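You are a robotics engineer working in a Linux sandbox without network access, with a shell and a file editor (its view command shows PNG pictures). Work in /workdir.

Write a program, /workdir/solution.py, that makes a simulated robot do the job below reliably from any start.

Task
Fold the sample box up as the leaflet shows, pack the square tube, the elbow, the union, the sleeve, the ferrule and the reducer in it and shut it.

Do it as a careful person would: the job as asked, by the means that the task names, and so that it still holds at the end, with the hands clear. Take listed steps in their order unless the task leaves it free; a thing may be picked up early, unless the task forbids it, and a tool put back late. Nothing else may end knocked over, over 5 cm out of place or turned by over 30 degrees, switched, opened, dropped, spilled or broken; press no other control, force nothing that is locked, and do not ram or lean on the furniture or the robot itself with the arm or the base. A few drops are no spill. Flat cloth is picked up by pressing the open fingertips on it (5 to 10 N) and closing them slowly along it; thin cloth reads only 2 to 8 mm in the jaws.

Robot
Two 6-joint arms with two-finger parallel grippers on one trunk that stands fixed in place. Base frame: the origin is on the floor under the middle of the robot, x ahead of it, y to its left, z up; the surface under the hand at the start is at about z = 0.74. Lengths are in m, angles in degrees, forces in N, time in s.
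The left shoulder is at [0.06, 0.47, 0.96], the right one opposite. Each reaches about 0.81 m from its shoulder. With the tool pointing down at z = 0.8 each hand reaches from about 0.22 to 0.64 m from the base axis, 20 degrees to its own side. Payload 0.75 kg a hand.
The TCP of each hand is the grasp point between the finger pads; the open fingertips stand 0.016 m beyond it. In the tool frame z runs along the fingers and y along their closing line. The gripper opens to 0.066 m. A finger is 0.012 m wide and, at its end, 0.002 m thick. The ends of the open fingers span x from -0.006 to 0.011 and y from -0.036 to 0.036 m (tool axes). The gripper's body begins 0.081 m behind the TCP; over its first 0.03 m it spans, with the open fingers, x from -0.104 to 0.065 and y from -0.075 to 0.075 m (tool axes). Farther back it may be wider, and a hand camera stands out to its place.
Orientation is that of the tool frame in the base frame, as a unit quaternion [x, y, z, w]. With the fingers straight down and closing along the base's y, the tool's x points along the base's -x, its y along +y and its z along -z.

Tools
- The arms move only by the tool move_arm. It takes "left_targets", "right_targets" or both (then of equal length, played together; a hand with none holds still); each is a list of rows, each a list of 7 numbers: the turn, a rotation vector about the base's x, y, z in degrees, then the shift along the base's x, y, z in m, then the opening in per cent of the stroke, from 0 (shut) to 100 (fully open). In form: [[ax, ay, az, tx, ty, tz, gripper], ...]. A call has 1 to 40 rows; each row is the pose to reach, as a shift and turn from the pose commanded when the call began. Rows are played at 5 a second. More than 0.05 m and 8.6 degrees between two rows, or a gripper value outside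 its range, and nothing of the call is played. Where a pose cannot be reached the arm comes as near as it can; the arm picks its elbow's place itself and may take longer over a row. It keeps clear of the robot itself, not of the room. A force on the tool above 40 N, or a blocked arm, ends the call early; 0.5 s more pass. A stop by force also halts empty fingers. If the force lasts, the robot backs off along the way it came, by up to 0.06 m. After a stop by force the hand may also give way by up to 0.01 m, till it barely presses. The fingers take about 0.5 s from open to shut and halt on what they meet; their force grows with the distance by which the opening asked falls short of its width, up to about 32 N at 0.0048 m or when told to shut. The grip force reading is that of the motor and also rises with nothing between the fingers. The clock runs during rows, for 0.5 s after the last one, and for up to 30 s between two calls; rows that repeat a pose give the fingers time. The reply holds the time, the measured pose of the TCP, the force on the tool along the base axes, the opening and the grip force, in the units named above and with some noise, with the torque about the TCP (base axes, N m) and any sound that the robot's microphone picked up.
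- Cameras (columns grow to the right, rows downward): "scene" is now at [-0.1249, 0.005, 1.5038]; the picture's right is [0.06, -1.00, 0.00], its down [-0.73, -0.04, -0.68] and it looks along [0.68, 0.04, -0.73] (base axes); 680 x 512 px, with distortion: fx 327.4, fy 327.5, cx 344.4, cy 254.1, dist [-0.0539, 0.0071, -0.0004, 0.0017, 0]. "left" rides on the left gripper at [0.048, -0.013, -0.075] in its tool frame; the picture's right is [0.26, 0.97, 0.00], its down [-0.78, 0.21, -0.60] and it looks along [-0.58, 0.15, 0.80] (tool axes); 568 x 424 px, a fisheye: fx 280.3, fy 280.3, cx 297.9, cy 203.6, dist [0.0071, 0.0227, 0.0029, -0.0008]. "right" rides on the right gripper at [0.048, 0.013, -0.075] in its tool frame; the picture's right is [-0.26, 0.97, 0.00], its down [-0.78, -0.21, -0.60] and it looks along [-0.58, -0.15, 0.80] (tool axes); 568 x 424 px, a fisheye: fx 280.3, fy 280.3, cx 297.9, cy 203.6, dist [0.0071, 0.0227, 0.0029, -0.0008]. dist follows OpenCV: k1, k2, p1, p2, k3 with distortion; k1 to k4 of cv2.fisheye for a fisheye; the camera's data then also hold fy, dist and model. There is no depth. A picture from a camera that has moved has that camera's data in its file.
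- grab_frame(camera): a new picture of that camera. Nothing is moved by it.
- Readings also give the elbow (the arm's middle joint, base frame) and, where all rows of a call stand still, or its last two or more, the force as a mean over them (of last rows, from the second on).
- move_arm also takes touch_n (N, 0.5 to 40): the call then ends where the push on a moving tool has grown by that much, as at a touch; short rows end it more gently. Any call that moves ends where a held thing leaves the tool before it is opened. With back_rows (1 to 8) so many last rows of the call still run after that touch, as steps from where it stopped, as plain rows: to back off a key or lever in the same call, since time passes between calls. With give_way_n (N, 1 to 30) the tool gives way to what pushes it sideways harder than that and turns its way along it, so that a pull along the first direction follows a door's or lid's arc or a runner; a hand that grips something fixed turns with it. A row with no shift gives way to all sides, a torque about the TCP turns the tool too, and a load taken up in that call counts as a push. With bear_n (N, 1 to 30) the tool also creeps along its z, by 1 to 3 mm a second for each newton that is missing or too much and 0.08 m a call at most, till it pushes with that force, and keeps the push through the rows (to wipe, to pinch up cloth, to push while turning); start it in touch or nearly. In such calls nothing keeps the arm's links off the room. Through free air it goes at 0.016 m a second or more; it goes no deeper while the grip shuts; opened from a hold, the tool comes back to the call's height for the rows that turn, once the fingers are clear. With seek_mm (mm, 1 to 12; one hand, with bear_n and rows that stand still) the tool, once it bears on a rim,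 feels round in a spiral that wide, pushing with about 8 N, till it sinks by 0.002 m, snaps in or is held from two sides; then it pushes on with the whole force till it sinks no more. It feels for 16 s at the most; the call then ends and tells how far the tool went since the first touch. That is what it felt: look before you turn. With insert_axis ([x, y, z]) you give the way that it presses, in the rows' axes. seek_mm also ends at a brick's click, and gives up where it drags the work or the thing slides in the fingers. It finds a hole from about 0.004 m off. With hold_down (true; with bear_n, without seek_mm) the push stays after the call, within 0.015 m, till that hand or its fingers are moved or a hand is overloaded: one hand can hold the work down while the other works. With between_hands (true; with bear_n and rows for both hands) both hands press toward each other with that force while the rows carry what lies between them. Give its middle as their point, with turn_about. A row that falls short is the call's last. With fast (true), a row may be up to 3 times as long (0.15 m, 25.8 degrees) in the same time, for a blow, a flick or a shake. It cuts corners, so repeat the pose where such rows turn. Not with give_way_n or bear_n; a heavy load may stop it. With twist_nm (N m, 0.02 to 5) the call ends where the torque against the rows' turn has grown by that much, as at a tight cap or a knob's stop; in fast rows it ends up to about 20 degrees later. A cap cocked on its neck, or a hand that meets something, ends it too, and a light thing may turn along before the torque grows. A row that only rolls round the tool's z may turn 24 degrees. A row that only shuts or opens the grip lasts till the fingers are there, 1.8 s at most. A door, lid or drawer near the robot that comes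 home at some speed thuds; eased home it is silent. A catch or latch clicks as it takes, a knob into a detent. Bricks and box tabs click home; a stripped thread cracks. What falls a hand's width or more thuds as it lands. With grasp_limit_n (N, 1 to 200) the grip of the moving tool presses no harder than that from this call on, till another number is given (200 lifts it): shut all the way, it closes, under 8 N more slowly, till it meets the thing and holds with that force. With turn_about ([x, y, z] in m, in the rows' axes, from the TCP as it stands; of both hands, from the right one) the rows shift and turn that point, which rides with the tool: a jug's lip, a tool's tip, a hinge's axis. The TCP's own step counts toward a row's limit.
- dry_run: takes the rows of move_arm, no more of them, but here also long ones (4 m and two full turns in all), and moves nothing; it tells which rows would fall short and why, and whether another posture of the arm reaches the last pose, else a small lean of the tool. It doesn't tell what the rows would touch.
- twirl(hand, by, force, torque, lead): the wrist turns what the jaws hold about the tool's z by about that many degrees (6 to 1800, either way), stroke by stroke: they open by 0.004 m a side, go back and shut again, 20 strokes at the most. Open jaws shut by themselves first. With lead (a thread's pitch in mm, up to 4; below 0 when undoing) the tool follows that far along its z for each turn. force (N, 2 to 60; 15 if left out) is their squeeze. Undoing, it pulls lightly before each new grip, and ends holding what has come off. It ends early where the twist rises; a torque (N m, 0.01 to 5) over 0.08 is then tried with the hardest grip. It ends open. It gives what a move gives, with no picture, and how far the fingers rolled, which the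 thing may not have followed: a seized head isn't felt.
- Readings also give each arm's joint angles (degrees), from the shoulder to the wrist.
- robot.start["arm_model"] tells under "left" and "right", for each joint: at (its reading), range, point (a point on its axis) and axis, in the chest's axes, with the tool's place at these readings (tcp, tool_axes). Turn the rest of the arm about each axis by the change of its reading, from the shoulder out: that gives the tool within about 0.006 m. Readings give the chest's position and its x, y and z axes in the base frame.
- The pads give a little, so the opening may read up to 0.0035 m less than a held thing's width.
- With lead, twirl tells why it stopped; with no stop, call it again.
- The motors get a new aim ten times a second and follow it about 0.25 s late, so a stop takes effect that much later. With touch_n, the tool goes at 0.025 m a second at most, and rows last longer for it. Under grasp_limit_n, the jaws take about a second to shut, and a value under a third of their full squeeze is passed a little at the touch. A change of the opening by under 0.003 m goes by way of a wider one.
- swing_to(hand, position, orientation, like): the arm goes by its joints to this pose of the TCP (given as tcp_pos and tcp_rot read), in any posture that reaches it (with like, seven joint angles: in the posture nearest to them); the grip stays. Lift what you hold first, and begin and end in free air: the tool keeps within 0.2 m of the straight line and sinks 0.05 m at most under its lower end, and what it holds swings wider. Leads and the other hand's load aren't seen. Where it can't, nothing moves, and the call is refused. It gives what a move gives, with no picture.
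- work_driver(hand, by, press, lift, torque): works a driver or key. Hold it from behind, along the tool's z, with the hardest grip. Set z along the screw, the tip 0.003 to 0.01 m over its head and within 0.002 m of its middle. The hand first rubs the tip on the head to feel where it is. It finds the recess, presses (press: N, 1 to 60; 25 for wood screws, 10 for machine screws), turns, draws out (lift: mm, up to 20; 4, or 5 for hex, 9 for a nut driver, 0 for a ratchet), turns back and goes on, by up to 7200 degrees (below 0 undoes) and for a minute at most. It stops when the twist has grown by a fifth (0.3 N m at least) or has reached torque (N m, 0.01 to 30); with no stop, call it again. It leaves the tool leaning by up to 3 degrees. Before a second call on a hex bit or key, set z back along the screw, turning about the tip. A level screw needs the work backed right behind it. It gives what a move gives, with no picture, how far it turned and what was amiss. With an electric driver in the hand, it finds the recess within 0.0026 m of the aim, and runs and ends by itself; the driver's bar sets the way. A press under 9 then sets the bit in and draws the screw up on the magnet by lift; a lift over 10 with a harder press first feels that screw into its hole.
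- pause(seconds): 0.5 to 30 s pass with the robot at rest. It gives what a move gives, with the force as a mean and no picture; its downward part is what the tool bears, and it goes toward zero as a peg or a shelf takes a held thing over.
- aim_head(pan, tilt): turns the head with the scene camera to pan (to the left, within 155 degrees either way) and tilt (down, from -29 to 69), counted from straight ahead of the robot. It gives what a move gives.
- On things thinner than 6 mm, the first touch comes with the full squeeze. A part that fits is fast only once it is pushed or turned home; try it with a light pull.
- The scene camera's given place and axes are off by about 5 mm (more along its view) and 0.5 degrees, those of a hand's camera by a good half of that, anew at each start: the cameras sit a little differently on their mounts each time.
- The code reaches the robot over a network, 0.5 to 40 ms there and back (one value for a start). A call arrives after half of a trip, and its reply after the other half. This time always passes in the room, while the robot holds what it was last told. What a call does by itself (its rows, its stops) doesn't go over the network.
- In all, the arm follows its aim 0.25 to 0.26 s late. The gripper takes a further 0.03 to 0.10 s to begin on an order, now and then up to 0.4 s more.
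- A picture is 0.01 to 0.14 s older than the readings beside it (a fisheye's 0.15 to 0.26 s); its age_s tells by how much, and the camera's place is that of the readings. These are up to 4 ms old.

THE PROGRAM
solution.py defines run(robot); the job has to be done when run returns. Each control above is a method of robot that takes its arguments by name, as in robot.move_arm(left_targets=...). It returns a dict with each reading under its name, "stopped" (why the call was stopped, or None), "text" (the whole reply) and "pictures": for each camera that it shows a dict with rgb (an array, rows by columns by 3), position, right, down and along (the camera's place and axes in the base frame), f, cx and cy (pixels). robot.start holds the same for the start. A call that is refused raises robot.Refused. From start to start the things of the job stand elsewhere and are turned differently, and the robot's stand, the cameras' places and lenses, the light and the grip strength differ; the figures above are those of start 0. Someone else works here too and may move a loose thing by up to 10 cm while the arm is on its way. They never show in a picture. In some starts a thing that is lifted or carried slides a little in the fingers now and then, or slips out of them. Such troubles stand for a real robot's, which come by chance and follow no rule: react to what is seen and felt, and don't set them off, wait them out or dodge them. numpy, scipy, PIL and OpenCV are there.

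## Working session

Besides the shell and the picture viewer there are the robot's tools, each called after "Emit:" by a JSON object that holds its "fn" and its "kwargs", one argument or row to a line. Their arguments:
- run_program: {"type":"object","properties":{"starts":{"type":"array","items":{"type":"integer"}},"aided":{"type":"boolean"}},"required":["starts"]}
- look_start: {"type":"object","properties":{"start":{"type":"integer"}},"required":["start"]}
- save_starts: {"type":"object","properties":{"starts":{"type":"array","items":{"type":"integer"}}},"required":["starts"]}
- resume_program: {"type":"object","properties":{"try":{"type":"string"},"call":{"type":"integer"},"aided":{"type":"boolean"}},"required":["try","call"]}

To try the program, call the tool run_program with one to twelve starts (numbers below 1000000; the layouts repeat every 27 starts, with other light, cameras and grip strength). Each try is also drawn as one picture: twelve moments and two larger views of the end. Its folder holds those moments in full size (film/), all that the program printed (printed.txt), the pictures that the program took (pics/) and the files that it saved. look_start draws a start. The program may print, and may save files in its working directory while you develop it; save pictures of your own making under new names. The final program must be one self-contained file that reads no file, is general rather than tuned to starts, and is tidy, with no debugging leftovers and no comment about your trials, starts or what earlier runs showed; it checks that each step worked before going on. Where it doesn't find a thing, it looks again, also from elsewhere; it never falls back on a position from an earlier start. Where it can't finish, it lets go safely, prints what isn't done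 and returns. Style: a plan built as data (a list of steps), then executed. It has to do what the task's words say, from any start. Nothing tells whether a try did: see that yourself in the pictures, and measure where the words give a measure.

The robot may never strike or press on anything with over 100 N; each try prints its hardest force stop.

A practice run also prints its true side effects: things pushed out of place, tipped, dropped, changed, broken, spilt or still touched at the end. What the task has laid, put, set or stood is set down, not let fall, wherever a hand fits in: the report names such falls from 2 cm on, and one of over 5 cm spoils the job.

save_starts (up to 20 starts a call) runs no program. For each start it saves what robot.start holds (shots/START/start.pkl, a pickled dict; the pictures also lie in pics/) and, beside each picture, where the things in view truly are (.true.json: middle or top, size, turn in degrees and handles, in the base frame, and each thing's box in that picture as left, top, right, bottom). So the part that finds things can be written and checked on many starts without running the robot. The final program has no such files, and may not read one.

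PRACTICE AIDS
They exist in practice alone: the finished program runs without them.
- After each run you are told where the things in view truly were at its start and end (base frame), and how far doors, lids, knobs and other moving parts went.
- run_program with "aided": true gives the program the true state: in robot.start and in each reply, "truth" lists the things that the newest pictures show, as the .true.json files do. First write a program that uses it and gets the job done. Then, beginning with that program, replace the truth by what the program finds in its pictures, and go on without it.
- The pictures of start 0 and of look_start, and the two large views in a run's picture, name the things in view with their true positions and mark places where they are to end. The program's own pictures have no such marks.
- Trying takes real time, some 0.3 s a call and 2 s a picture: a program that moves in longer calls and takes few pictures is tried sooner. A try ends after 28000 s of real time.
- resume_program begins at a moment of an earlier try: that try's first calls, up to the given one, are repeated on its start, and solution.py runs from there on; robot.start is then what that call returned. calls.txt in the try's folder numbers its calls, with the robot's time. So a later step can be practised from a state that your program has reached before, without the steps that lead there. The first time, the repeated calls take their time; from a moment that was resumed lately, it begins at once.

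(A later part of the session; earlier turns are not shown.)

```bash
cd /workdir && grep -h -o -E "(top|inner) -?[0-9]+(/-?[0-9]+)?" -r runs/04*/printed.txt | head -0; for d in runs/0[3-6]*; do l=$(grep -n -E "top |inner |clicks" $d/printed.txt | cut -c1-220 | head -6); [ -n "$l" ] && echo "== $d" && echo "$l"; done | tail -120
```

```text
2:165 ~folded 404 8 179.0 t0 Rfe 101 Lfe 100 inner 14 top 158 l d[-1, 1, 0] F[2, -2, 8] g24
3:167 ~back 404 8 179.0 t0 Rfe 91 Lfe 92 top 84 l d[1, 0, 0] F[10, -9, -4] g66
5:172 track 0.85: box 403 10 180.0 / 404 8 179 t0 | front 3 top 73 inner 16/2 Rside 86/85 Rfe 91/91 Rbe 91/92 Lside 81/81 Lfe 93/92 Lbe 91/91
7:179 ~[-0.1  0.9  0.5] 403 7 180.0 t0 Rfe 91 Lfe 92 front 70 top 70 l d[-1, -2, 0] F[10, -5, -8] g66
8:181 ~[0.2 0.7 0.2] 403 7 180.0 t0 Lfe 92 front 81 top 70 l d[-1, 0, 0] F[-10, 10, 4] g66
9:183 ~[-0.   0.9  0.6] 403 7 180.0 t0 Lfe 98 front 84 top 70 l d[0, 0, -1] F[-8, 8, 4] g66
== runs/035_start12
1:179 ~[-0.1  0.9  0.7] 404 7 180.0 t0 top 68 front 68 Lfe 92 Rfe 90 l d[-1, -1, -1] F[9, -6, -8] g66
2:181 ~[-0.1  1.2  0.7] 404 7 180.0 t0 top 68 front 82 Lfe 92 l d[-1, -1, 0] F[-10, 9, 3] g66
3:183 ~[-0.2  1.5  0.8] 404 7 180.0 t0 top 68 front 85 Lfe 96 l d[0, -1, 0] F[-8, 9, 5] g66
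4:185 ~[-0.2  1.6  0.6] 404 7 180.0 t0 top 66 front 85 Lfe 94 l d[0, -1, 1] F[2, -1, 4] g53
5:187 ~[0.1 1.3 0.8] 404 7 180.0 t0 top 87 front 83 Lfe 100 l d[-1, 1, -1] F[-10, 10, 4] g46
6:189 ~[0.4 0.7 0.6] 404 7 180.0 t0 top 95 front 83 Lfe 100 l d[0, 1, 0] F[-10, 10, 4] g44
== runs/036_start12
1:179 ~[-0.4  1.3  1.4] 404 7 180.0 t0 top 68 front 68 Lfe 92 l d[-2, -1, -2] F[10, -7, -8] g66 r d[-1, -4, 1] F[-3, 2, 24] g20
2:181 ~[0.3 0.7 0.6] 404 7 180.0 t0 top 68 front 82 Lfe 92 l d[-1, -1, 1] F[-10, 9, 3] g66 r d[-1, -4, 0] F[-2, 2, 25] g20
3:183 ~[-0.   1.1  0.4] 404 7 180.0 t0 top 68 front 85 Lfe 96 l d[1, -1, 1] F[-8, 8, 4] g66 r d[-1, -4, 0] F[-1, 2, 25] g20
4:185 ~[-0.1  1.2  0.2] 404 7 179.0 t0 top 66 front 85 Lfe 94 l d[0, -1, 1] F[2, -1, 3] g53 r d[-1, -4, 0] F[-2, 1, 25] g20
5:187 ~[0.  1.1 0.7] 404 7 179.0 t0 top 88 front 83 Lfe 100 l d[-1, 1, -1] F[-8, 10, 4] g46 r d[-1, -4, 0] F[-1, 2, 24] g20
6:189 ~[ 0.7  0.3 -0.1] 404 7 179.0 t0 top 95 front 83 Lfe 101 l d[-1, 1, 0] F[-11, 11, 3] g44 r d[-1, -4, 0] F[-2, 2, 25] g20
== runs/037_start12
2:215 ~pinch 405 5 179.0 t0 inner 95 top 78 front 89 Lfe 90 Rfe 90 l d[3, -4, 10] F[3, -3, 9] g10
3:218 ~down 405 5 179.0 t0 inner 95 top 78 front 89 Lfe 90 Rfe 90 l d[3, -4, 10] F[12, -13, 16] g9
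6:224 ~top 406 6 179.0 t0 inner 51 top 75 front 86 Lfe 89 Rfe 89 Rside 89 l d[0, -8, 12] F[-1, 0, 14] g0
8:227 ~off 406 6 179.0 t0 inner 51 top 74 front 86 Lfe 89 Rfe 89 l d[3, -7, 12] F[0, -1, -6] g0
11:231 ~pull0 406 6 179.0 t0 inner 50 top 72 front 86 Lfe 89 Rfe 89 Rside 89 l d[4, -4, 11] F[12, -14, -4] g0
13:234 ~pull3 406 10 179.0 t0 inner 50 top 72 front 86 Lfe 89 Rfe 89 Rside 89 l d[5, 2, 10] F[-4, 0, 3] g0
== runs/038_start12
20:195 ~rolled 404 7 180.0 t0 Lside 89 inner 96 Rfe 90 Lfe 90 top 77 front 89 l d[-2, -2, -6] F[14, -16, -6] g11
22:198 ~shut 404 7 180.0 t0 Lside 89 inner 106 Rfe 90 Lfe 90 top 73 front 90 l d[-3, 0, -5] F[0, -2, -8] g7
25:203 track 0.81: box 403 9 -179.7 / 404 7 180 t0 | front 93/90 top 86/73 inner 102/105 Rside 90/89 Rfe 91 Rbe 91/92 Lside 89/89 Lfe 92 Lbe 90/91
29:208 ~top4 401 2 180.0 t0 Rside 89 Lside 89 inner 105 Rfe 90 Lfe 90 top 73 front 90 l d[-1, 2, 2] F[-3, 4, 13] g29
31:211 ~top8 401 0 180.0 t3 Rside 89 Lside 89 inner 104 Rfe 90 Lfe 90 top 74 front 90 l d[0, 3, 2] F[-2, 2, 16] g30
33:214 ~top14 401 0 180.0 t6 Rside 89 Lside 89 inner 104 Rfe 90 Lfe 90 top 74 front 90 l d[0, 5, 2] F[0, -1, 22] g30
== runs/039_start12
4:198 ~rocked 405 7 179.0 t0 inner 107 top 74 front 90 l d[0, -1, 4] F[-14, 17, 6] g7
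6:200 ~let 405 7 179.0 t0 inner 105 top 73 front 90 l d[0, 0, 0] F[-12, 14, 2] g14
10:204 ~rocked 405 7 180.0 t0 inner 93 top 87 front 90 l d[-1, 0, 0] F[-14, 18, 2] g7
12:206 ~let 405 7 179.0 t0 inner 92 top 87 front 90 l d[0, 0, 0] F[-10, 10, 2] g14
14:211 track 0.85: box 400 5 -179.5 / 401 3 180 t0 | front 91/90 top 86/87 inner 92/92 Rside 89 Rfe 88/90 Rbe 92/92 Lside 89 Lfe 93 Lbe 91
16:217 track 0.87: box 392 75 -179.3 / 394 72 -180 t0 | front 91/90 top 89/87 inner 94/92 Rside 89/89 Rfe 91/90 Rbe 91 Lside 91/89 Lfe 88/90 Lbe 91
== runs/040_start12
1:219 track 0.90: box 397 73 179.8 / 399 70 179 t0 | front 91/90 top 76/74 inner 107/104 Rside 88/89 Rfe 91/90 Rbe 91 Lside 91/89 Lfe 89/90 Lbe 91
2:225 track 0.88: box 389 75 180.0 / 391 73 179 t0 | front 91/90 top 72/74 inner 104/104 Rside 88/89 Rfe 91/90 Rbe 91 Lside 90/89 Lfe 88 Lbe 91
== runs/041_start12
1:219 track 0.87: box 398 74 179.6 / 399 71 179 t0 | front 91/90 top 76/74 inner 107/104 Rside 88/89 Rfe 91/90 Rbe 91 Lside 90/89 Lfe 92 Lbe 91
2:225 track 0.88: box 390 76 179.9 / 392 74 179 t0 | front 92/90 top 72/74 inner 103/104 Rside 88/89 Rfe 91/90 Rbe 91 Lside 89/89 Lfe 89 Lbe 91
== runs/044_start12
10:255 track 0.88: box 391 77 177.0 / 392 75 177 t0 | front 93 top 71 inner 101/102 Rside 89/89 Rfe 92 Rbe 91/91 Lside 90/89 Lfe 89 Lbe 91/91 Lwing 94/91
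11:259 track 0.91: box 390 84 177.1 / 393 82 177 t0 | front 92/90 top 73/74 inner 101/102 Rside 90/89 Rfe 87/90 Rbe 92 Lside 90 Lfe 89/90 Lbe 90 Lwing 91/91
13:265 track 0.86: box 434 77 179.0 / 436 74 178 t0 | front 91/90 top 73/74 inner 101/101 Rside 88 Rfe 88 Rbe 91 Lside 88/89 Lfe 87/90 Lbe 91 Lwing 91/91
== runs/047_start12
31:    raise Halted(stop if reply["stopped"] else "a pose was out of reach")
== runs/048_start12
1:233 ~rocked 396 74 180.0 t2 top 84 front 90 inner 96
3:235 ~let 396 74 180.0 t0 top 90 front 90 inner 90
4:240 track 0.89: box 394 76 -179.9 / 396 74 180 t0 | front 91/90 top 88/90 inner 89/90 Rside 90 Rfe 87/90 Rbe 91/91 Lside 90 Lfe 88 Lbe 89
7:263 track 0.89: box 395 78 177.9 / 396 76 177 t0 | front 92 top 89 inner 91 Rside 90/89 Rfe 88 Rbe 91/91 Lside 91/89 Lfe 88 Lbe 90/91 Lwing 93/91
8:267 track 0.90: box 393 86 177.6 / 395 85 177 t0 | front 91/90 top 93/90 inner 93/89 Rside 90/89 Rfe 87/90 Rbe 91 Lside 91 Lfe 87 Lbe 90 Lwing 91/91
10:273 track 0.90: box 465 110 178.1 / 467 107 178 t0 | front 90/90 top 89/90 inner 89/89 Rside 89 Rfe 91/90 Rbe 91 Lside 90/89 Lfe 87 Lbe 90 Lwing 91/91
== runs/050_start12
4:240 track 0.88: box 394 76 179.7 / 396 74 179 t0 | front 91/90 top 87/89 inner 89/90 Rside 90 Rfe 87/90 Rbe 91/91 Lside 90 Lfe 88 Lbe 89
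7:262 track 0.89: box 394 78 177.3 / 396 77 177 t0 | front 92 top 87 inner 90 Rside 90/89 Rfe 88 Rbe 91/91 Lside 91/89 Lfe 88 Lbe 91/91 Lwing 93/92
8:266 track 0.89: box 393 85 177.1 / 395 83 177 t0 | front 91/90 top 92/89 inner 94/90 Rside 90/89 Rfe 87/90 Rbe 92 Lside 91 Lfe 87 Lbe 91 Lwing 91/92
9:272 track 0.91: box 463 111 178.2 / 465 108 178 t0 | front 90/90 top 88/89 inner 90/90 Rside 89 Rfe 91/90 Rbe 91 Lside 90/89 Lfe 87 Lbe 91 Lwing 91/91
12:296 track 0.85: box 458 120 -178.8 / 459 118 -179 t0 | front 91 top 89 inner 91 Rside 90 Rfe 91 Rbe 91/91 Rwing 92/92 Lside 89/89 Lfe 87 Lbe 90/90 Lwing 92/91
13:300 track 0.88: box 452 126 -179.2 / 454 124 -180 t0 | front 91/90 top 92/89 inner 94/90 Rside 90/89 Rfe 87/90 Rbe 91 Rwing 92/92 Lside 90/89 Lfe 87 Lbe 89 Lwing 91
== runs/051_start12
1:348 track 0.87: box 387 57 179.1 / 388 55 179 t0 | front 91/90 top 93/89 inner 94/90 Rside 90 Rfe 88/90 Rbe 90 Rwing 89/91 Lside 92 Lfe 86 Lbe 90 Lwing 92
10:372 track 0.84: box 367 0 179.9 / 368 -2 179 t0 | front 91/90 top 88/89 inner 89/90 Rside 89/89 Rfe 91/90 Rbe 89 Rwing 92/91 Lside 91 Lfe 87/90 Lbe 91 Lwing 92/91
17:402 track 0.60: box 366 8 179.5 / 367 7 179 t0 | front 91/90 top 101/97 inner 86/82 back 18 lid 21/0 flap 15/1 Rside 90/90 Rfe 87/90 Rbe 89 Rwing 94/91 Lside 90 Lfe 88/90 Lbe 90 Lwing 91/91
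== runs/052_start12
1:348 track 0.87: box 387 57 179.1 / 388 55 179 t0 | front 92/90 top 93/89 inner 94/90 Rside 90 Rfe 88/90 Rbe 90 Rwing 89/91 Lside 92 Lfe 86 Lbe 90 Lwing 91
8:370 track 0.91: box 411 98 179.4 / 413 96 179 t0 | front 90/90 top 88/89 inner 90/90 Rside 89 Rfe 91/90 Rbe 90 Rwing 90/91 Lside 91/89 Lfe 86 Lbe 90 Lwing 91/91
10:388 track 0.86: box 409 103 179.4 / 412 102 179 t0 | front 90 top 90 inner 92 flap 35/35 Rside 90/89 Rfe 91 Rbe 90/90 Rwing 92/91 Lside 91/89 Lfe 86 Lbe 90/90 Lwing 92/91
11:392 track 0.89: box 406 109 179.2 / 408 108 179 t0 | front 91/90 top 92/89 inner 94/90 flap 33/35 Rside 90/89 Rfe 87/90 Rbe 91 Rwing 92/91 Lside 91 Lfe 87 Lbe 89 Lwing 92
12:398 track 0.84: box 381 35 179.1 / 384 33 178 t0 | front 91/90 top 88/89 inner 89/90 flap 35/36 Rside 89/89 Rfe 91/90 Rbe 90 Rwing 92/91 Lside 91 Lfe 86 Lbe 90 Lwing 92
13:404 track 0.84: box 368 0 179.7 / 369 -2 179 t0 | front 91/90 top 88/89 inner 89/90 flap 36/36 Rside 89 Rfe 91/90 Rbe 89 Rwing 92/91 Lside 90 Lfe 87/90 Lbe 91 Lwing 92/91
== runs/053_start12
1:348 track 0.87: box 387 57 179.1 / 388 55 179 t0 | front 91/90 top 93/89 inner 94/90 Rside 90 Rfe 88/90 Rbe 90 Rwing 89/91 Lside 91 Lfe 86 Lbe 90 Lwing 91
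4:370 track 0.92: box 411 98 179.1 / 413 96 179 t0 | front 90/90 top 88/89 inner 89/90 Rside 89 Rfe 91/90 Rbe 90 Rwing 90/91 Lside 91/89 Lfe 86 Lbe 90 Lwing 91/91
14:405 track 0.86: box 410 103 179.4 / 412 102 179 t0 | front 90 top 90 inner 92 flap 36/36 Rside 90/89 Rfe 91 Rbe 91/90 Rwing 92/91 Lside 91/89 Lfe 86 Lbe 90/90 Lwing 92/91
15:409 track 0.88: box 407 108 179.2 / 409 107 179 t0 | front 91/90 top 92/89 inner 94/90 flap 35/37 Rside 90/89 Rfe 87/90 Rbe 90 Rwing 92/91 Lside 91 Lfe 87 Lbe 90 Lwing 92
16:415 track 0.84: box 382 35 179.3 / 385 34 179 t0 | front 91/90 top 88/89 inner 89/90 flap 37/37 Rside 89/89 Rfe 91/90 Rbe 89 Rwing 92/91 Lside 91 Lfe 86 Lbe 90 Lwing 91
17:421 track 0.83: box 367 -1 -179.9 / 368 -3 179 t0 | front 91/90 top 88/89 inner 89/90 flap 37/37 Rside 89 Rfe 91/90 Rbe 90 Rwing 92/91 Lside 91 Lfe 87/90 Lbe 91 Lwing 92/91
== runs/058_start10
19:9 209 54+ [209 0.87 front 18/23 top 24/6 inner 4/14]
20:crease the inner wall: the fold is not as it should be
21:9 223 [213 0.86 top 22/6] [223 0.87 top 24/6]
22:crease the inner wall: the fold is not as it should be
23:NOT DONE crease the inner wall
== runs/058_start12
14:9 178 51+ [178 0.89 front 17/21 top 26/11]
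15:crease the inner wall: the fold is not as it should be
16:9 192 [182 0.87 top 20/11] [192 0.89 top 23/11]
17:crease the inner wall: the fold is not as it should be
18:NOT DONE crease the inner wall
== runs/058_start5
14:9 234 52 52+ [234 0.84 top 86/8 inner 7/83]
15:10 278 [239 0.75 Rside 85/84 Lside 82/81 Lfe 94/91 Lbe 90/91] clicks 0 [278 0.89 front 52/52 top 62/28 inner 47/82]
18:10 291 [282 0.90 front 52/52 top 54/28 inner 56/82] [287 0.83]
== runs/059_start12
1:168 tip [-195, -2] d [-1, -1] g66 front 0 top 0 inner 0
2:170 tip [-189, -2] d [-4, -1] g66 front 0 top -0 inner -0
3:172 tip [-189, -2] d [0, 0] g66 front 0 top -0 inner -0
4:174 tip [-189, -1] d [0, 0] g66 front 0 top -0 inner -0
5:176 tip [-188, 0] d [0, 1] g66 front 1 top -0 inner -0
6:178 tip [-188, 1] d [1, 0] g66 front 1 top -0 inner -0
== runs/061_start0
14:9 269 52+ [269 0.85 top 86/9 inner 4/85]
15:10 378 [275 0.80 Rside 81/81 Rbe 95/94 Lside 84/84] w7.9 w6.0 w6.2 w6.2 w6.3 w6.0 w5.9 clicks 0 [378 0.89 front 50/52 top 69/29 inner 44/83 Rfe 90/88]
== runs/061_start19
13:9 260 51 52+ [260 0.85 top 85/6 inner 8/85]
14:10 369 [266 0.80 Rside 84/84 Lside 82/81 Lfe 94/90 Lbe 93/93] w7.7 w6.1 w6.1 w6.0 w6.3 w6.1 w6.2 clicks 0 [369 0.87 front 52/52 top 62/28 inner 49/83]
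== runs/061_start2
13:9 271 53+ [271 0.81 top 88/8 inner 8/86]
14:10 380 [277 0.76 Rside 85/85 Lside 80/79 Lfe 91/87 Lbe 90/90] w43.2 w42.8 w42.7 w42.8 w42.6 w42.6 w42.4 clicks 0 [380 0.87 moved 19 1 front 46/47 top 32/1 inner 57/87]
== runs/061_start7
11:9 234 51+ [234 0.83 top 89/9 inner 7/86]
12:10 343 [240 0.73 Rside 86/84 Lside 81/80 Lfe 93/88 Lbe 90/91] w7.6 w6.3 w6.0 w6.4 w5.9 w6.3 w6.2 clicks 0 [343 0.87 front 52/52 top 62/28 inner 49/84]
```

```bash
cd /workdir && cat src/c_box.py src/f_track.py
```

```text
# ---------------------------------------------------------------- the box

def mirrored(half):
    return half + [(-x, y) for x, y in reversed(half)]


def blank_panels():
    """Each panel of the flat blank: its parent, a point on its crease, the way it extends from there, its outline.

    The blank's frame has its origin in the middle of the floor, y toward the lid and z up.
    """
    panels = {
        "floor": (None, (0, 0), Y, mirrored([(0.101, -0.0746), (0.101, 0.0746)])),
        "front": ("floor", (0, -0.0746), -Y, mirrored([(0.1015, -0.1288), (0.1015, -0.0746)])),
        "top": ("front", (0, -0.1288), -Y, mirrored([(0.099, -0.1333), (0.099, -0.1288)])),
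        "inner": ("top", (0, -0.1333), -Y, mirrored([(0.096, -0.185), (0.099, -0.1333)])),
        "back": ("floor", (0, 0.0746), Y, mirrored([(0.101, 0.0746), (0.101, 0.1285)])),
        "lid": ("back", (0, 0.1285), Y, mirrored([(0.0975, 0.1285), (0.0975, 0.2705)])),
        "flap": ("lid", (0, 0.2705), Y, mirrored([(0.093, 0.2705), (0.0805, 0.317)])),
    }
    side = [(0.101, -0.0722), (0.1553, -0.0722), (0.1553, 0.0722), (0.101, 0.0722)]
    front_ear = [(0.1033, -0.1305), (0.1445, -0.1305), (0.1535, -0.111), (0.1535, -0.0722), (0.1033, -0.0722)]
    back_ear = [(0.1033, 0.0722), (0.1535, 0.0722), (0.1535, 0.112), (0.1435, 0.1315), (0.1033, 0.1315)]
    wing = [(0.0975, 0.1345), (0.105, 0.1362), (0.113, 0.141), (0.129, 0.1585), (0.144, 0.186), (0.144, 0.2495),
            (0.0975, 0.266)]
    for sign, mark in ((1, "+"), (-1, "-")):
        for name, parent, pivot, way, outline in (
                ("side", "floor", (0.101, 0), X, side),
                ("front ear", "side" + mark, (0.128, -0.0722), -Y, front_ear),
                ("back ear", "side" + mark, (0.128, 0.0722), Y, back_ear),
                ("wing", "lid", (0.0975, 0.2), X, wing)):
            panels[name + mark] = (parent, (sign * pivot[0], pivot[1]), way * [sign, 1, 1],
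                                   [(sign * x, y) for x, y in outline[::sign]])
    return {name: (parent, np.array([*pivot, 0.0]), way, np.array([(x, y, 0.0) for x, y in outline]))
            for name, (parent, pivot, way, outline) in panels.items()}


PANELS = blank_panels()
NAMES = list(PANELS)


def carried_by(name):
    """The panel and all that hang on it."""
    return [name] + [further for other in NAMES if PANELS[other][0] == name for further in carried_by(other)]


def edge_samples(step=0.005):
    """Points along the cut edges and creases: panel, place, outward normal and the panel beyond a crease (or -1)."""
    rows = []
    for index, (name, (parent, pivot, way, outline)) in enumerate(PANELS.items()):
        for first, second in zip(outline, np.roll(outline, -1, 0)):
            length = np.linalg.norm(second - first)
            normal = np.cross(unit(second - first), Z)
            count = int(length / step) if length > 0.007 else 0
            for share in (np.arange(count) + 0.5) / max(count, 1):
                place = first + share * (second - first)
                if any(PANELS[child][0] == name and abs((place - PANELS[child][1]) @ PANELS[child][2]) < 1e-4
                       for child in NAMES):
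                    continue
                crease = parent is not None and abs((place - pivot) @ way) < 1e-4
                rows.append((index, place, normal, NAMES.index(parent) if crease else -1))
    return [np.array(column) for column in zip(*rows)]


EDGES = edge_samples()


class Box:
    """Where the floor of the box lies and how far each crease is folded (degrees)."""

    def __init__(self, pose, angles=None):
        self.pose = pose
        self.angles = dict.fromkeys(NAMES[1:], 0.0) | (angles or {})

    def changed(self, angles):
        return Box(self.pose, self.angles | angles)

    def frames(self):
        """For each panel, the motion that takes its flat outline to where it is."""
        frames = {"floor": self.pose}
        for name, (parent, pivot, way, _) in PANELS.items():
            if parent:
                frames[name] = frames[parent] @ turn(np.cross(way, Z), self.angles[name], pivot)
        return frames

    def corners(self):
        return {name: apply(pose, PANELS[name][3]) for name, pose in self.frames().items()}

    def surface(self):
        """Points all over those panels that stand off the table."""
        shares = np.linspace(0, 1, 7)[:, None]
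        points = np.vstack([first + shares * (second - first) for corners in self.corners().values()
                            for first, second in combinations(corners[::1 + len(corners) // 7], 2)])
        return points[points[:, 2] >= min(TABLE + 0.01, points[:, 2].max())]

    def cast(self, origin, rays):
        """For each ray, the first panel that it meets (-1 for none) and how far away."""
        nearest, which = np.full(len(rays), np.inf), np.full(len(rays), -1)
        for index, (name, pose) in enumerate(self.frames().items()):
            start, ways = apply(inverse(pose), origin), rays @ pose[:3, :3]
            reach = -start[2] / np.where(np.abs(ways[:, 2]) < 1e-9, 1e-9, ways[:, 2])
            outline = PANELS[name][3][:, :2]
            sides = np.roll(outline, -1, 0) - outline
            inward = np.column_stack([-sides[:, 1], sides[:, 0]])
            spots = start[:2] + ways[:, :2] * reach[:, None]
            hit = (spots @ inward.T >= (outline * inward).sum(1)).all(1) & (reach > 0) & (reach < nearest)
            nearest[hit], which[hit] = reach[hit], index
        return which, nearest


def match_edges(picture, box, span):
    """Looks up to span pixels across each visible edge of the box for that edge in the picture.

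    Gives, for the edges in view: panel, place on the flat blank, direction of search, pixel found and weight.
    """
    panel, flat, normal, beyond = EDGES
    frames = np.array(list(box.frames().values()))[panel]
    axes, eye = frames[:, :3, :3], picture.pose[:3, 3]
    places = np.einsum("nij,nj->ni", axes, flat) + frames[:, :3, 3]
    outward = np.einsum("nij,nj->ni", axes, normal)
    sight = unit(eye - places)
    facing = (axes[:, :, 2] * sight).sum(1)
    lift = np.sign(facing) * np.where((beyond < 0) & ((outward * sight).sum(1) > 0), -0.5, 0.5) * CARD
    flat = flat + np.outer(lift, Z)
    places = places + axes[:, :, 2] * lift[:, None]
    pixels = picture.project(places)
    tangent = picture.project(places + 1e-4 * np.cross(axes[:, :, 2], outward)) - pixels
    across = unit(np.column_stack([tangent[:, 1], -tangent[:, 0]]))
    across *= np.sign(((picture.project(places + 1e-4 * outward) - pixels) * across).sum(1))[:, None]
    distance = np.linalg.norm(eye - places, axis=1)
    seen = (box.cast(eye, -sight)[1] > distance - 0.006) & (picture.sample(picture.hidden, pixels, 1) < 0.5)
    panel, flat, beyond, pixels, across, distance = (a[seen] for a in (panel, flat, beyond, pixels, across, distance))
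    if not seen.any():
        return panel, flat, across, pixels, distance
    margin = np.maximum(2.5, 0.004 * picture.focal[0] / distance)[:, None]
    inside = box.cast(eye, picture.rays(pixels - across * margin))[0]
    outside = box.cast(eye, picture.rays(pixels + across * margin))[0]
    normals = np.array([pose[:3, 2] for pose in box.frames().values()])
    rim = (inside >= 0) & (outside < 0)
    level = (inside >= 0) & (outside >= 0) & ((normals[inside] * normals[outside]).sum(1) > 0.97)
    line = level & (beyond >= 0)
    fold = (inside >= 0) & (outside >= 0) & ~level

    steps = np.arange(-span - 4, span + 4.01, 0.5)
    grid = pixels[:, None] + across[:, None] * steps[:, None]
    warmth, light = picture.sample(picture.warmth, grid), picture.sample(picture.light, grid)
    blocked = picture.sample(picture.hidden, grid, 1) > 0.1
    score = np.zeros((len(pixels), len(steps) - 16))
    score[rim] = (warmth[:, 5:-11] - warmth[:, 11:-5])[rim] / 0.25
    if span <= 8:
        score[line] = ((light[:, :-16] + light[:, 16:]) / 2 - light[:, 8:-8])[line] / 0.05
    score[fold] = np.abs(light[:, 6:-10] - light[:, 10:-6])[fold] / 0.08
    score[blocked[:, :-16] | blocked[:, 16:] | blocked[:, 8:-8]] = 0
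    rows = np.arange(len(pixels))
    best = np.clip((score * (1 - 0.5 * (steps[8:-8] / span) ** 2)).argmax(1), 1, score.shape[1] - 2)
    before, peak, after = score[rows, best - 1], score[rows, best], score[rows, best + 1]
    shift = steps[8:-8][best] + 0.25 * np.clip((before - after) / np.minimum(before - 2 * peak + after, -1e-9), -1, 1)
    weight = (peak > 0.55) * np.where(rim, 1.0, 0.35)
    keep = (rim | fold | (line & (span <= 8))) & ~blocked[:, len(steps) // 2]
    return panel[keep], flat[keep], across[keep], (pixels + across * shift[:, None])[keep], weight[keep]


def edge_equations(picture, box, match, creases):
    """Misfit of matched edges in pixels, and its slopes by a twist of the box (about its middle) and by its creases."""
    panel, flat, across, found, _ = match
    frames = box.frames()
    poses = np.array(list(frames.values()))[panel]
    places = np.einsum("nij,nj->ni", poses[:, :3, :3], flat) + poses[:, :3, 3]
    pixels = picture.project(places)
    slope = np.column_stack([((picture.project(places + 1e-5 * axis) - pixels) * across).sum(1) / 1e-5 for axis in (X, Y, Z)])
    columns = [np.cross(places - box.pose[:3, 3], slope), slope]
    for name in creases:
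        _, pivot, way, _ = PANELS[name]
        motion = np.cross(frames[name][:3, :3] @ np.cross(way, Z), places - apply(frames[name], pivot))
        columns.append(((motion * slope).sum(1) * np.isin(panel, [NAMES.index(n) for n in carried_by(name)]))[:, None])
    return ((found - pixels) * across).sum(1), np.hstack(columns)


def shifted(pose, step):
    """The pose after a twist about its own origin, in the room's axes."""
    return frame(pose[:3, 3] + step[3:6], rot(step[:3]) @ pose[:3, :3])


def fit_view(picture, box, spans):
    """Fits all six freedoms of the box to one picture. Gives the pose, its information matrix and the share that fits."""
    box = Box(box.pose, box.angles)
    information, share = np.zeros((6, 6)), 0.0
    for span in spans:
        match = match_edges(picture, box, span)
        if len(match[0]) < 40:
            return box.pose, information, 0.0
        for _ in range(4):
            misfit, slopes = edge_equations(picture, box, match, [])
            weight = match[4] / (1 + (misfit / (0.2 * span + 0.1)) ** 2)
            information = slopes.T @ (slopes * weight[:, None])
            steady = np.diag([300] * 3 + [3e4] * 3) * span / 10
            box.pose = shifted(box.pose, np.linalg.solve(information + steady, slopes.T @ (weight * misfit)))
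        share = ((np.abs(misfit) < 1.5) & (match[4] > 0)).mean()
    return box.pose, information, share


def find_box(picture, box, yaws):
    """The box's pose, by laying its outline over a top view of the table at each of these turns. None if it isn't there."""
    cell, low, eye = 0.005, np.array([-0.2, -0.85]), picture.pose[:3, 3]
    xs, ys = np.meshgrid(np.arange(260) * cell + low[0], np.arange(340) * cell + low[1], indexing="ij")
    brown = picture.sample(picture.brown, picture.project(np.stack([xs, ys, np.full_like(xs, TABLE)], -1)))
    best = (0.4, None)
    for yaw in yaws:
        pose, shape = box.pose @ turn(Z, yaw), np.zeros((181, 181), np.uint8)
        for corners in Box(pose, box.angles).corners().values():
            spots = eye + (corners - eye) * (TABLE - eye[2]) / (corners - eye)[:, 2:] - pose[:3, 3]
            cv2.fillConvexPoly(shape, np.round((spots[:, 1::-1] / cell + 90) * 8).astype(np.int32), 1, shift=3)
        template = 2.0 * shape - cv2.dilate(shape, np.ones((9, 9), np.uint8))
        template /= np.abs(template).sum()
        _, score, _, (column, row) = cv2.minMaxLoc(cv2.matchTemplate(brown.astype(np.float32), template.astype(np.float32), cv2.TM_CCORR))
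        if score > best[0]:
            best = (score, frame([*low + (np.array([row, column]) + 90) * cell, pose[2, 3]], pose[:3, :3]))
    return best[1]


# ---------------------------------------------------------------- following the box

def fit_box(pictures, box, doubts, spans):
    """Fits the box's place on the table and its creases to pictures, each of which may be a little off.

    doubts gives for each crease how many degrees it may differ from the angle that the box has now.
    Gives the fitted box and, for each of its edge points in view, whether the pictures confirm it.
    """
    creases, guess = list(doubts), box
    box, size = Box(box.pose, box.angles), 6 + len(doubts)
    prior = 1 / np.r_[1e-4, 1e-4, 0.3, 0.05, 0.05, 1e-5, np.radians(list(doubts.values())),
                      np.tile([0.006] * 3 + [0.002] * 3, len(pictures))] ** 2
    errors = np.zeros((len(pictures), 6))
    for span in spans:
        matches = [match_edges(picture, Box(shifted(box.pose, error), box.angles), span * (1 if picture.fisheye else 0.4) + 1)
                   for picture, error in zip(pictures, errors)]
        for _ in range(3):
            state = np.r_[np.zeros(6), np.radians([box.angles[name] - guess.angles[name] for name in creases]), errors.ravel()]
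            information, pull, fits = np.diag(prior), -prior * state, [[False]]
            for index, (picture, match) in enumerate(zip(pictures, matches)):
                if len(match[0]):
                    misfit, slopes = edge_equations(picture, Box(shifted(box.pose, errors[index]), box.angles), match, creases)
                    weight = match[4] / (1 + (misfit / (0.2 * span + 0.3)) ** 2) / (1 + 0.3 * span)
                    columns = np.r_[:size, size + 6 * index + np.arange(6)]
                    slopes = np.hstack([slopes, slopes[:, :6]])
                    information[np.ix_(columns, columns)] += slopes.T @ (slopes * weight[:, None])
                    pull[columns] += slopes.T @ (weight * misfit)
                    fits.append((np.abs(misfit) < 1.5) & (match[4] > 0))
            step = np.linalg.solve(information, pull)
            box.pose = shifted(box.pose, step[:6] * [0, 0, 1, 1, 1, 0])
            box.angles |= {name: box.angles[name] + np.degrees(change) for name, change in zip(creases, step[6:])}
            errors += step[size:].reshape(-1, 6)
    return box, np.concatenate(fits)


def cover(pictures, box):
    """How many square centimetres of card the box's outline covers in the pictures, less what else it covers."""
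    shares, total = np.linspace(0, 0.75, 4)[:, None], 0.0
    rims = [(corners[:, None] + shares * (np.roll(corners, -1, 0) - corners)[:, None]).reshape(-1, 3) for corners in box.corners().values()]
    for picture in pictures:
        brown = picture.brown[::2, ::2]
        mask = np.zeros(brown.shape, np.uint8)
        for rim in np.split(picture.project(np.vstack(rims)), np.cumsum([len(rim) for rim in rims[:-1]])):
            cv2.fillPoly(mask, [np.round(rim * 8).astype(np.int32)], 1, shift=4)
        total += brown[mask > 0].sum() * (200 * apart(picture.pose, box.pose)[0] / picture.focal[0]) ** 2
    return total


def fit_creases(pictures, box, expected, spans):
    """Fits a box some of whose creases should have gone to new angles, but may have stayed or stopped on the way.

    Gives the box that the pictures bear out best and the share of its edges that they confirm.
    """
    old = {name: box.angles[name] for name in expected}
    guesses = [expected, old, {name: (old[name] + angle) / 2 for name, angle in expected.items()}]
    for angles in guesses[:2]:
        for name in [*expected] * min(len(expected), 2):
            angles = max((angles | {name: angle} for angle in (angles[name], *range(-30 * ("ear" in name), 121, 10))),
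                         key=lambda angles: cover(pictures, box.changed(angles)) - abs(angles[name] - expected[name]) / 50)
        guesses.append(angles)
    fits = []
    for index, angles in enumerate(guesses):
        if all(any(abs(angles[name] - earlier[name]) > 12 for name in angles) for earlier in guesses[:index]):
            fitted, confirmed = fit_box(pictures, box.changed(angles), dict.fromkeys(NAMES[1:], 2.0) | dict.fromkeys(angles, 8.0), spans)
            fits.append((cover(pictures, fitted) + 0.25 * confirmed.sum() - 0.4 * (~confirmed).sum() + 3 * (index == 0), fitted, confirmed.mean()))
    return max(fits, key=lambda fit: fit[0])[1:]
```

```bash
cd /workdir && ls runs/034_start12 runs/033_start12 | head -40; ls exp; for d in runs/03[0-4]*; do echo == $d; cut -c1-200 $d/printed.txt | head -24; done
```

```text
runs/033_start12:
calls.txt
f.pkl
film
film.png
pics
printed.txt
solution.py
view210.pkl

runs/034_start12:
calls.txt
e.pkl
f.pkl
film
film.png
pics
printed.txt
solution.py
view172.pkl
view214.pkl
e1.py
e10.py
e11.py
e12.py
e2.py
e3.py
e4.py
e5.py
e6.py
e7.py
e8.py
e9.py
full.py
trial.py
== runs/030_start12
lift 1 6.7 6.9
  [164 move_arm t=241.8] ['stopped in row 21 (left hand): the held thing left the tool; the commanded pose is now the measured one']
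165  ~folded [0.404, 0.007, 0.741] 179.0 t0 Rbe 92 Lbe 91 Rside 86 Rfe 90 Lfe 79 inner 9 top 118 l d[0, 0, 0] F[1, 0, -2] g28 r d[1, -4, 1] F[0, -2, 5] g21
172 track 0.85: box 405 3 178.8 / 406 1 178 t0 | front 10/10 top 57 inner 10/3 Rside 86/86 Rfe 91/90 Rbe 91/91 Lside 81/81 Lfe 90 Lbe 90/91
== saved e after call 172 t=252.0
178  ~pulled [0.407, 0.003, 0.744] 178.0 t2 Rbe 91 Lbe 91 Rside 86 Rfe 90 Lfe 79 front 28 top 62 l d[0, 0, 0] F[11, -12, -5] g1 r d[3, -4, 3] F[0, -1, 1] g20
182  ~under [0.407, 0.002, 0.741] 178.0 t0 Rbe 91 Lbe 91 Rside 86 Rfe 90 Lfe 79 front 17 top 62 l d[1, 1, -1] F[-9, 10, 2] g66 r d[2, -4, 3] F[-1, 0, 1] g20
   ! 183 left ['hands 0.011'] ['run', 'roll_front', 'move']
186  ~up [0.406, -0.032, 0.742] 179.0 t1 Rbe 91 Lbe 90 Rside 86 Lside 79 Rfe 90 Lfe 81 front 56 top 62 l d[-2, -6, 1] F[-9, 14, 1] g66 r d[2, -4, 3] F[0, 0, 1] g20
   ! 187 left ['hands 0.017'] ['run', 'roll_front', 'move']
189  ~0.066 [0.405, -0.045, 0.742] 180.0 t1 Rbe 90 Rside 86 Lside 79 Rfe 90 Lfe 81 front 40 top 62 l d[-5, -9, 3] F[10, -9, -6] g66 r d[2, -4, 3] F[-1, 0, 1] g20
192  ~0.046 [0.405, -0.049, 0.742] -180.0 t1 Rbe 90 Rside 86 Lside 79 Rfe 90 Lfe 81 front 35 top 64 l d[-6, -10, 4] F[10, -9, -5] g46 r d[2, -4, 3] F[-1, -1, 1] g20
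195  ~0.043 [0.405, -0.055, 0.741] -180.0 t0 Rbe 90 Rside 86 Lside 79 Rfe 90 Lfe 81 front 25 top 65 l d[-7, -8, 0] F[-9, 10, 3] g43 r d[2, -4, 3] F[0, -1, 2] g20
   ! 196 left ['hands 0.013'] ['run', 'roll_front', 'move']
198  ~0.034 [0.405, -0.057, 0.741] -180.0 t0 Rbe 90 Rside 86 Lside 79 Rfe 90 Lfe 81 front 25 top 63 l d[-8, -7, -5] F[-10, 12, 2] g34 r d[2, -4, 2] F[-1, -1, 1] g20
   ! 199 left ['hands 0.004'] ['run', 'roll_front', 'move']
201  ~0.022 [0.405, -0.057, 0.741] -180.0 t0 Rbe 90 Rside 86 Lside 79 Rfe 90 Lfe 81 front 25 top 63 l d[-5, -3, -6] F[-9, 11, 2] g22 r d[2, -4, 2] F[-1, 0, 1] g20
   ! 202 left ['hands 0.002'] ['run', 'roll_front', 'move']
204  ~0.01 [0.406, -0.05, 0.741] 180.0 t0 Rbe 90 Rside 86 Lside 79 Rfe 90 Lfe 81 front 19 top 63 l d[-2, 2, -3] F[10, -13, -4] g10 r d[2, -4, 2] F[0, 0, 1] g20
   ! 205 left ['hands 0.003'] ['run', 'roll_front', 'move']
207  ~0 [0.407, -0.051, 0.741] 179.0 t0 Rbe 90 Rside 86 Lside 79 Rfe 89 Lfe 81 front 19 top 70 l d[1, 1, 0] F[6, -8, 0] g1 r d[2, -4, 2] F[-1, -1, 0] g20
   ! 208 left ['hands 0.003'] ['run', 'roll_front', 'move']
   ! 209 left ['hands 0.006'] ['run', 'roll_front', 'stand_by']
212 track 0.32: box 408 0 179.9 / 407 -51 179 t0 | front 30/19 top 56/63 inner -5/2 Rside 85/86 Rfe 89/89 Rbe 90/90 Lside 83/79 Lfe 81/81 Lbe 90
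== runs/031_start12
lift 1 7.2 7.8
165  ~folded [0.403, 0.007, 0.741] 179.0 t0 Rbe 92 Lbe 91 Rside 86 Rfe 100 Lfe 99 inner 13 top 158 l d[-1, 0, 1] F[3, -3, 9] g24 r d[-1, -4, 0] F[1, 5, 24] g20
170 track 0.86: box 402 9 179.9 / 403 7 179 t0 | top 67 inner 22/3 Rside 86/86 Rfe 91/91 Rbe 91/92 Lside 81/81 Lfe 92/92 Lbe 91/91
== saved e after call 170 t=250.9
176  ~pulled [0.403, 0.007, 0.741] 179.0 t0 Rbe 92 Lbe 91 Rside 86 Rfe 91 Lfe 92 front 25 top 66 l d[0, 0, -1] F[12, -14, -5] g1 r d[-1, -4, 0] F[0, 2, 24] g20
180  ~under [0.403, 0.007, 0.741] 179.0 t0 Rbe 92 Lbe 91 Rside 86 Rfe 91 Lfe 92 front 16 top 67 l d[0, 1, 0] F[-9, 11, 3] g66 r d[-1, -4, 0] F[0, 3, 25] g20
   ! 181 left ['hands 0.013'] ['run', 'roll_front', 'move']
184  ~up [0.403, 0.007, 0.741] 179.0 t0 Rbe 92 Lbe 91 Rside 86 Lside 83 Rfe 113 Lfe 107 front 92 top 70 l d[0, -2, 1] F[-11, 16, 2] g66 r d[0, -4, 1] F[-2, 2, 25] g20
187  ~0.066 [0.403, 0.007, 0.741] 179.0 t0 Rbe 92 Lbe 91 Rside 81 Lside 81 Rfe 124 front 96 top 69 l d[-2, -6, 2] F[12, -6, -6] g66 r d[0, -4, 1] F[-2, 1, 25] g20
190  ~0.046 [0.403, 0.006, 0.741] 179.0 t0 Rbe 92 Lbe 91 Rside 78 Lside 77 Rfe 133 Lfe 133 front 98 top 64 l d[-2, -10, 9] F[10, -7, -3] g46 r d[0, -4, 1] F[0, 2, 25] g20
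193  ~0.043 [0.403, 0.006, 0.741] 179.0 t0 Rbe 92 Lbe 91 Rside 77 Lside 77 Rfe 150 Lfe 150 front 106 top 56 l d[-2, -16, 16] F[-8, 6, 14] g42 r d[0, -4, 1] F[-1, 2, 24] g20
196  ~0.034 [0.403, 0.006, 0.741] 179.0 t0 Rbe 92 Lbe 91 Rside 75 Lside 73 Rfe 157 front 110 top 56 l d[-3, -19, 21] F[-2, -1, 18] g32 r d[0, -4, 1] F[-1, 3, 24] g20
   ! 197 left ['hands 0.005'] ['run', 'roll_front', 'move']
  [197 move_arm t=279.4] stopped in row 6 (left hand): the force  ['stopped in row 6 (left hand): the force on the tool passed its limit at 40 N (the readings are from after the stop) (hand on the oth
Traceback (most recent call last):
  File "solution.py", line 1105, in run
    job.roll_front(); save('f',job,spy)
    ~~~~~~~~~~~~~~^^
  File "solution.py", line 977, in roll_front
    self.rig.move(arm, [Way(pose, gap, -out * inward - Z * down)], 0.04, rest=2)
== runs/032_start12
lift 1 6.5 7.8
169 track 0.84: box 402 10 180.0 / 403 8 179 t0 | top 73 inner 16/3 Rside 86/85 Rfe 92/91 Rbe 91/92 Lside 81/81 Lfe 93/92 Lbe 91/91
== saved e after call 169 t=250.9
177  ~up [0.403, 0.007, 0.741] 180.0 t0 Rbe 92 Lbe 91 Rside 85 Lside 81 Rfe 91 Lfe 92 front 67 top 70 l d[0, -3, 2] F[-10, 13, 2] g66 r d[-1, -4, 1] F[-1, 3, 24] g20
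180  ~(0.034, 0.074) [0.403, 0.007, 0.741] 180.0 t0 Rbe 92 Lbe 91 Rside 85 Lside 81 Rfe 91 Lfe 92 front 57 top 70 l d[1, 2, -2] F[11, -8, -7] g66 r d[-1, -4, 1] F[-1, 2, 25] g20
183  ~(0.046, 0.078) [0.403, 0.007, 0.741] 180.0 t0 Rbe 92 Lbe 91 Rside 85 Lside 81 Lfe 92 front 76 top 70 l d[2, 2, -1] F[-10, 10, 4] g66 r d[-1, -4, 0] F[-2, 1, 24] g20
186  ~(0.046, 0.056) [0.403, 0.007, 0.741] 179.0 t0 Rbe 92 Lbe 91 Rside 86 Lside 84 front 70 inner 5 top 92 l d[2, 6, 1] F[-12, 14, 9] g58 r d[-1, -4, 0] F[-1, 3, 25] g20
189  ~(0.038, 0.037) [0.404, 0.007, 0.741] 179.0 t0 Rbe 92 Lbe 91 Rside 90 Lside 90 front 72 inner 24 top 84 l d[2, 1, 8] F[-11, 13, 12] g56 r d[-1, -4, 0] F[-1, 2, 24] g20
192  ~(0.023, 0.025) [0.404, 0.007, 0.741] 179.0 t0 Rbe 92 Lbe 91 Rside 92 Lside 90 front 79 inner 94 top 17 l d[2, -7, 14] F[-8, 8, 14] g51 r d[-1, -4, 0] F[-1, 2, 25] g20
195  ~(0.008, 0.02) [0.404, 0.007, 0.741] 179.0 t0 Rbe 92 Lbe 91 Rside 92 Lside 90 front 80 inner 108 l d[2, -14, 18] F[-7, 5, 12] g50 r d[-1, -4, 0] F[-1, 1, 24] g20
198  ~shut [0.404, 0.007, 0.741] 179.0 t0 Rbe 92 Lbe 91 Rside 92 Lside 90 front 80 inner 108 l d[2, -14, 18] F[-6, 4, 11] g50 r d[-1, -4, 0] F[-1, 2, 24] g20
  [200 move_arm t=285.8] stopped in row 6 (right hand): the force ['stopped in row 6 (right hand): the force on the tool passed its limit at 40 N (the readings are from after the stop); the commanded 
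Traceback (most recent call last):
  File "solution.py", line 1108, in run
    job.roll_front(); save('f',job,spy)
    ~~~~~~~~~~~~~~^^
  File "solution.py", line 983, in roll_front
    self.stand_by(arm)
    ~~~~~~~~~~~~~^^^^^
  File "solution.py", line 819, in stand_by
== runs/033_start12
176 ~[ 0.2 -0.7  2.2] 404 7 179.0 t0 top 70 front 55 Lfe 92 Rside 85 Rfe 91 l d[-2, 5, -7] F[11, -3, -4] g56
  [177 move_arm t=271.6] stopped in row 3 (left hand): the held t ['stopped in row 3 (left hand): the held thing left the tool; the commanded pose is now the measured one']
179 ~[-1.6  2.1  3.7] 405 6 179.0 t0 inner -3 top 24 front 86 Lfe 92 Rside 85 Lside 80 l d[2, -4, 1] F[0, 5, -4] g52
181 ~[-1.5  2.8  2.9] 405 6 179.0 t0 top 25 front 86 Lfe 92 Rside 85 Lside 80 l d[-1, -3, 3] F[0, 2, 1] g54
183 ~[ 1.  -0.5 -4. ] 405 6 179.0 t0 top 30 front 87 Lfe 92 Rside 85 Lside 80 l d[1, -2, 11] F[-10, 10, 2] g46
185 ~[ 1.9 -2.  -6.4] 405 6 179.0 t0 top 42 front 80 Lfe 92 Rside 85 Lside 80 l d[1, 1, 4] F[-10, 10, 2] g47
187 ~[ 1.6 -2.  -6.5] 405 6 179.0 t0 top 36 front 82 Lfe 92 Lside 80 Rfe 91 l d[1, 0, 1] F[-10, 12, 2] g40
189 ~[ 1.4 -1.8 -6.6] 405 6 179.0 t0 top 38 front 82 Lfe 92 Lside 80 Rfe 91 l d[1, -1, 2] F[-9, 11, 2] g41
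191 ~[ 1.4 -2.  -6.6] 405 6 179.0 t0 top 34 front 83 Lfe 92 Lside 80 Rfe 91 l d[1, 0, 2] F[-10, 13, 3] g34
193 ~[ 1.3 -1.8 -6.6] 405 6 179.0 t0 top 28 front 84 Lfe 92 Lside 80 Rfe 91 l d[1, -1, 3] F[-10, 12, 4] g29
195 ~[ 1.3 -2.2 -6.5] 405 6 179.0 t0 top 40 front 74 Lfe 92 Rside 85 Lside 80 Rfe 91 l d[1, 2, 1] F[-3, 4, 3] g26
  [196 move_arm t=287.1] stopped in row 3 (left hand): the held t ['stopped in row 3 (left hand): the held thing left the tool; the commanded pose is now the measured one']
198 ~[ 0.8 -1.8 -6.7] 406 4 178.0 t0 top 24 front 82 Lfe 92 Rside 85 Lside 80 Rfe 91 l d[2, -1, 3] F[-5, 8, 0] g16
200 ~[ 1.2 -2.2 -6.5] 406 4 178.0 t0 top 20 front 78 Lfe 92 Rside 85 Lside 80 Rfe 91 l d[0, 1, 3] F[7, -8, -5] g6
203 ~shut 406 3 178.0 t0 inner -5 top 10 front 83 Lfe 92 Rside 85 Lside 80 Rfe 91 l d[1, 1, 5] F[-3, 3, -5] g2
210 track 0.63: box 405 10 178.2 / 406 3 178 t0 | front 101 top 45/42 inner 12/-0 Rside 85/85 Rfe 90/91 Rbe 90/92 Lside 80/80 Lfe 96 Lbe 90/91
Traceback (most recent call last):
  File "solution.py", line 1120, in run
    job.roll_front(); save('f',job,spy)
                      ~~~~^^^^^^^^^^^^^
== runs/034_start12
lift 1 6.6 7.0
165 ~folded 404 8 179.0 t0 Rfe 101 Lfe 100 inner 14 top 158 l d[-1, 1, 0] F[2, -2, 8] g24
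167 ~back 404 8 179.0 t0 Rfe 91 Lfe 92 top 84 l d[1, 0, 0] F[10, -9, -4] g66
169 ~away 404 8 179.0 t0 Rfe 91 Lfe 92 l d[1, 0, 0] F[8, -8, -2] g66
172 track 0.85: box 403 10 180.0 / 404 8 179 t0 | front 3 top 73 inner 16/2 Rside 86/85 Rfe 91/91 Rbe 91/92 Lside 81/81 Lfe 93/92 Lbe 91/91
== saved e after call 172 t=250.9
179 ~[-0.1  0.9  0.5] 403 7 180.0 t0 Rfe 91 Lfe 92 front 70 top 70 l d[-1, -2, 0] F[10, -5, -8] g66
181 ~[0.2 0.7 0.2] 403 7 180.0 t0 Lfe 92 front 81 top 70 l d[-1, 0, 0] F[-10, 10, 4] g66
183 ~[-0.   0.9  0.6] 403 7 180.0 t0 Lfe 98 front 84 top 70 l d[0, 0, -1] F[-8, 8, 4] g66
185 ~[-0.5  1.6  0.4] 403 7 180.0 t0 Lfe 100 front 87 top 69 l d[1, -2, 2] F[1, 1, 5] g53
187 ~[0.1 1.3 0.8] 403 7 180.0 t0 Lfe 100 front 83 inner 4 top 87 l d[-2, 1, -2] F[-7, 8, 3] g46
189 ~[0.5 0.7 0.5] 403 7 180.0 t0 Lfe 100 front 84 inner 5 top 94 l d[-1, 1, -1] F[-11, 10, 3] g44
191 ~[ 1.1 -0.2 -1.1] 403 7 180.0 t0 Lfe 100 front 85 inner 11 top 93 l d[0, 0, 2] F[-13, 13, 6] g42
193 ~[ 1.9 -1.2 -4.5] 403 7 180.0 t0 Lfe 101 front 87 inner 19 top 87 l d[1, -2, 6] F[-13, 14, 12] g40
195 ~[ 2.1 -1.5 -6.5] 403 7 180.0 t0 Lfe 101 front 89 inner 48 top 68 l d[1, -3, 7] F[-8, 8, 13] g37
  [196 move_arm t=283.4] stopped in row 2 (left hand): the held t ['stopped in row 2 (left hand): the held thing left the tool; the commanded pose is now the measured one']
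198 ~[ 1.3 -0.8 -3.2] 404 7 180.0 t0 Rfe 90 Lfe 90 front 89 inner 64 top 87 l d[-1, 2, -6] F[2, -1, -5] g28
200 ~[ 1.5 -1.8 -6.6] 404 7 179.0 t0 Lfe 90 front 90 inner 46 top 86 l d[5, -2, 14] F[8, -7, -6] g23
202 ~[ 1.1 -1.7 -6.7] 405 6 179.0 t0 Lfe 90 front 89 inner 49 top 89 l d[7, -3, 17] F[-9, 10, 2] g19
204 ~[ 0.9 -1.6 -6.8] 405 6 179.0 t0 Lfe 90 front 90 inner 66 top 98 l d[7, -3, 17] F[13, -9, -6] g10
207 ~shut 405 6 179.0 t1 Lfe 90 front 89 inner 73 top 92 l d[8, -3, 20] F[11, -9, -8] g9
214 track 0.81: box 404 8 179.2 / 405 5 179 t0 | front 93/89 top 101/93 inner 85/72 Rside 91/90 Rfe 89 Rbe 91/92 Lside 90/90 Lfe 91 Lbe 90/91
== saved f after call 214 t=299.2
```

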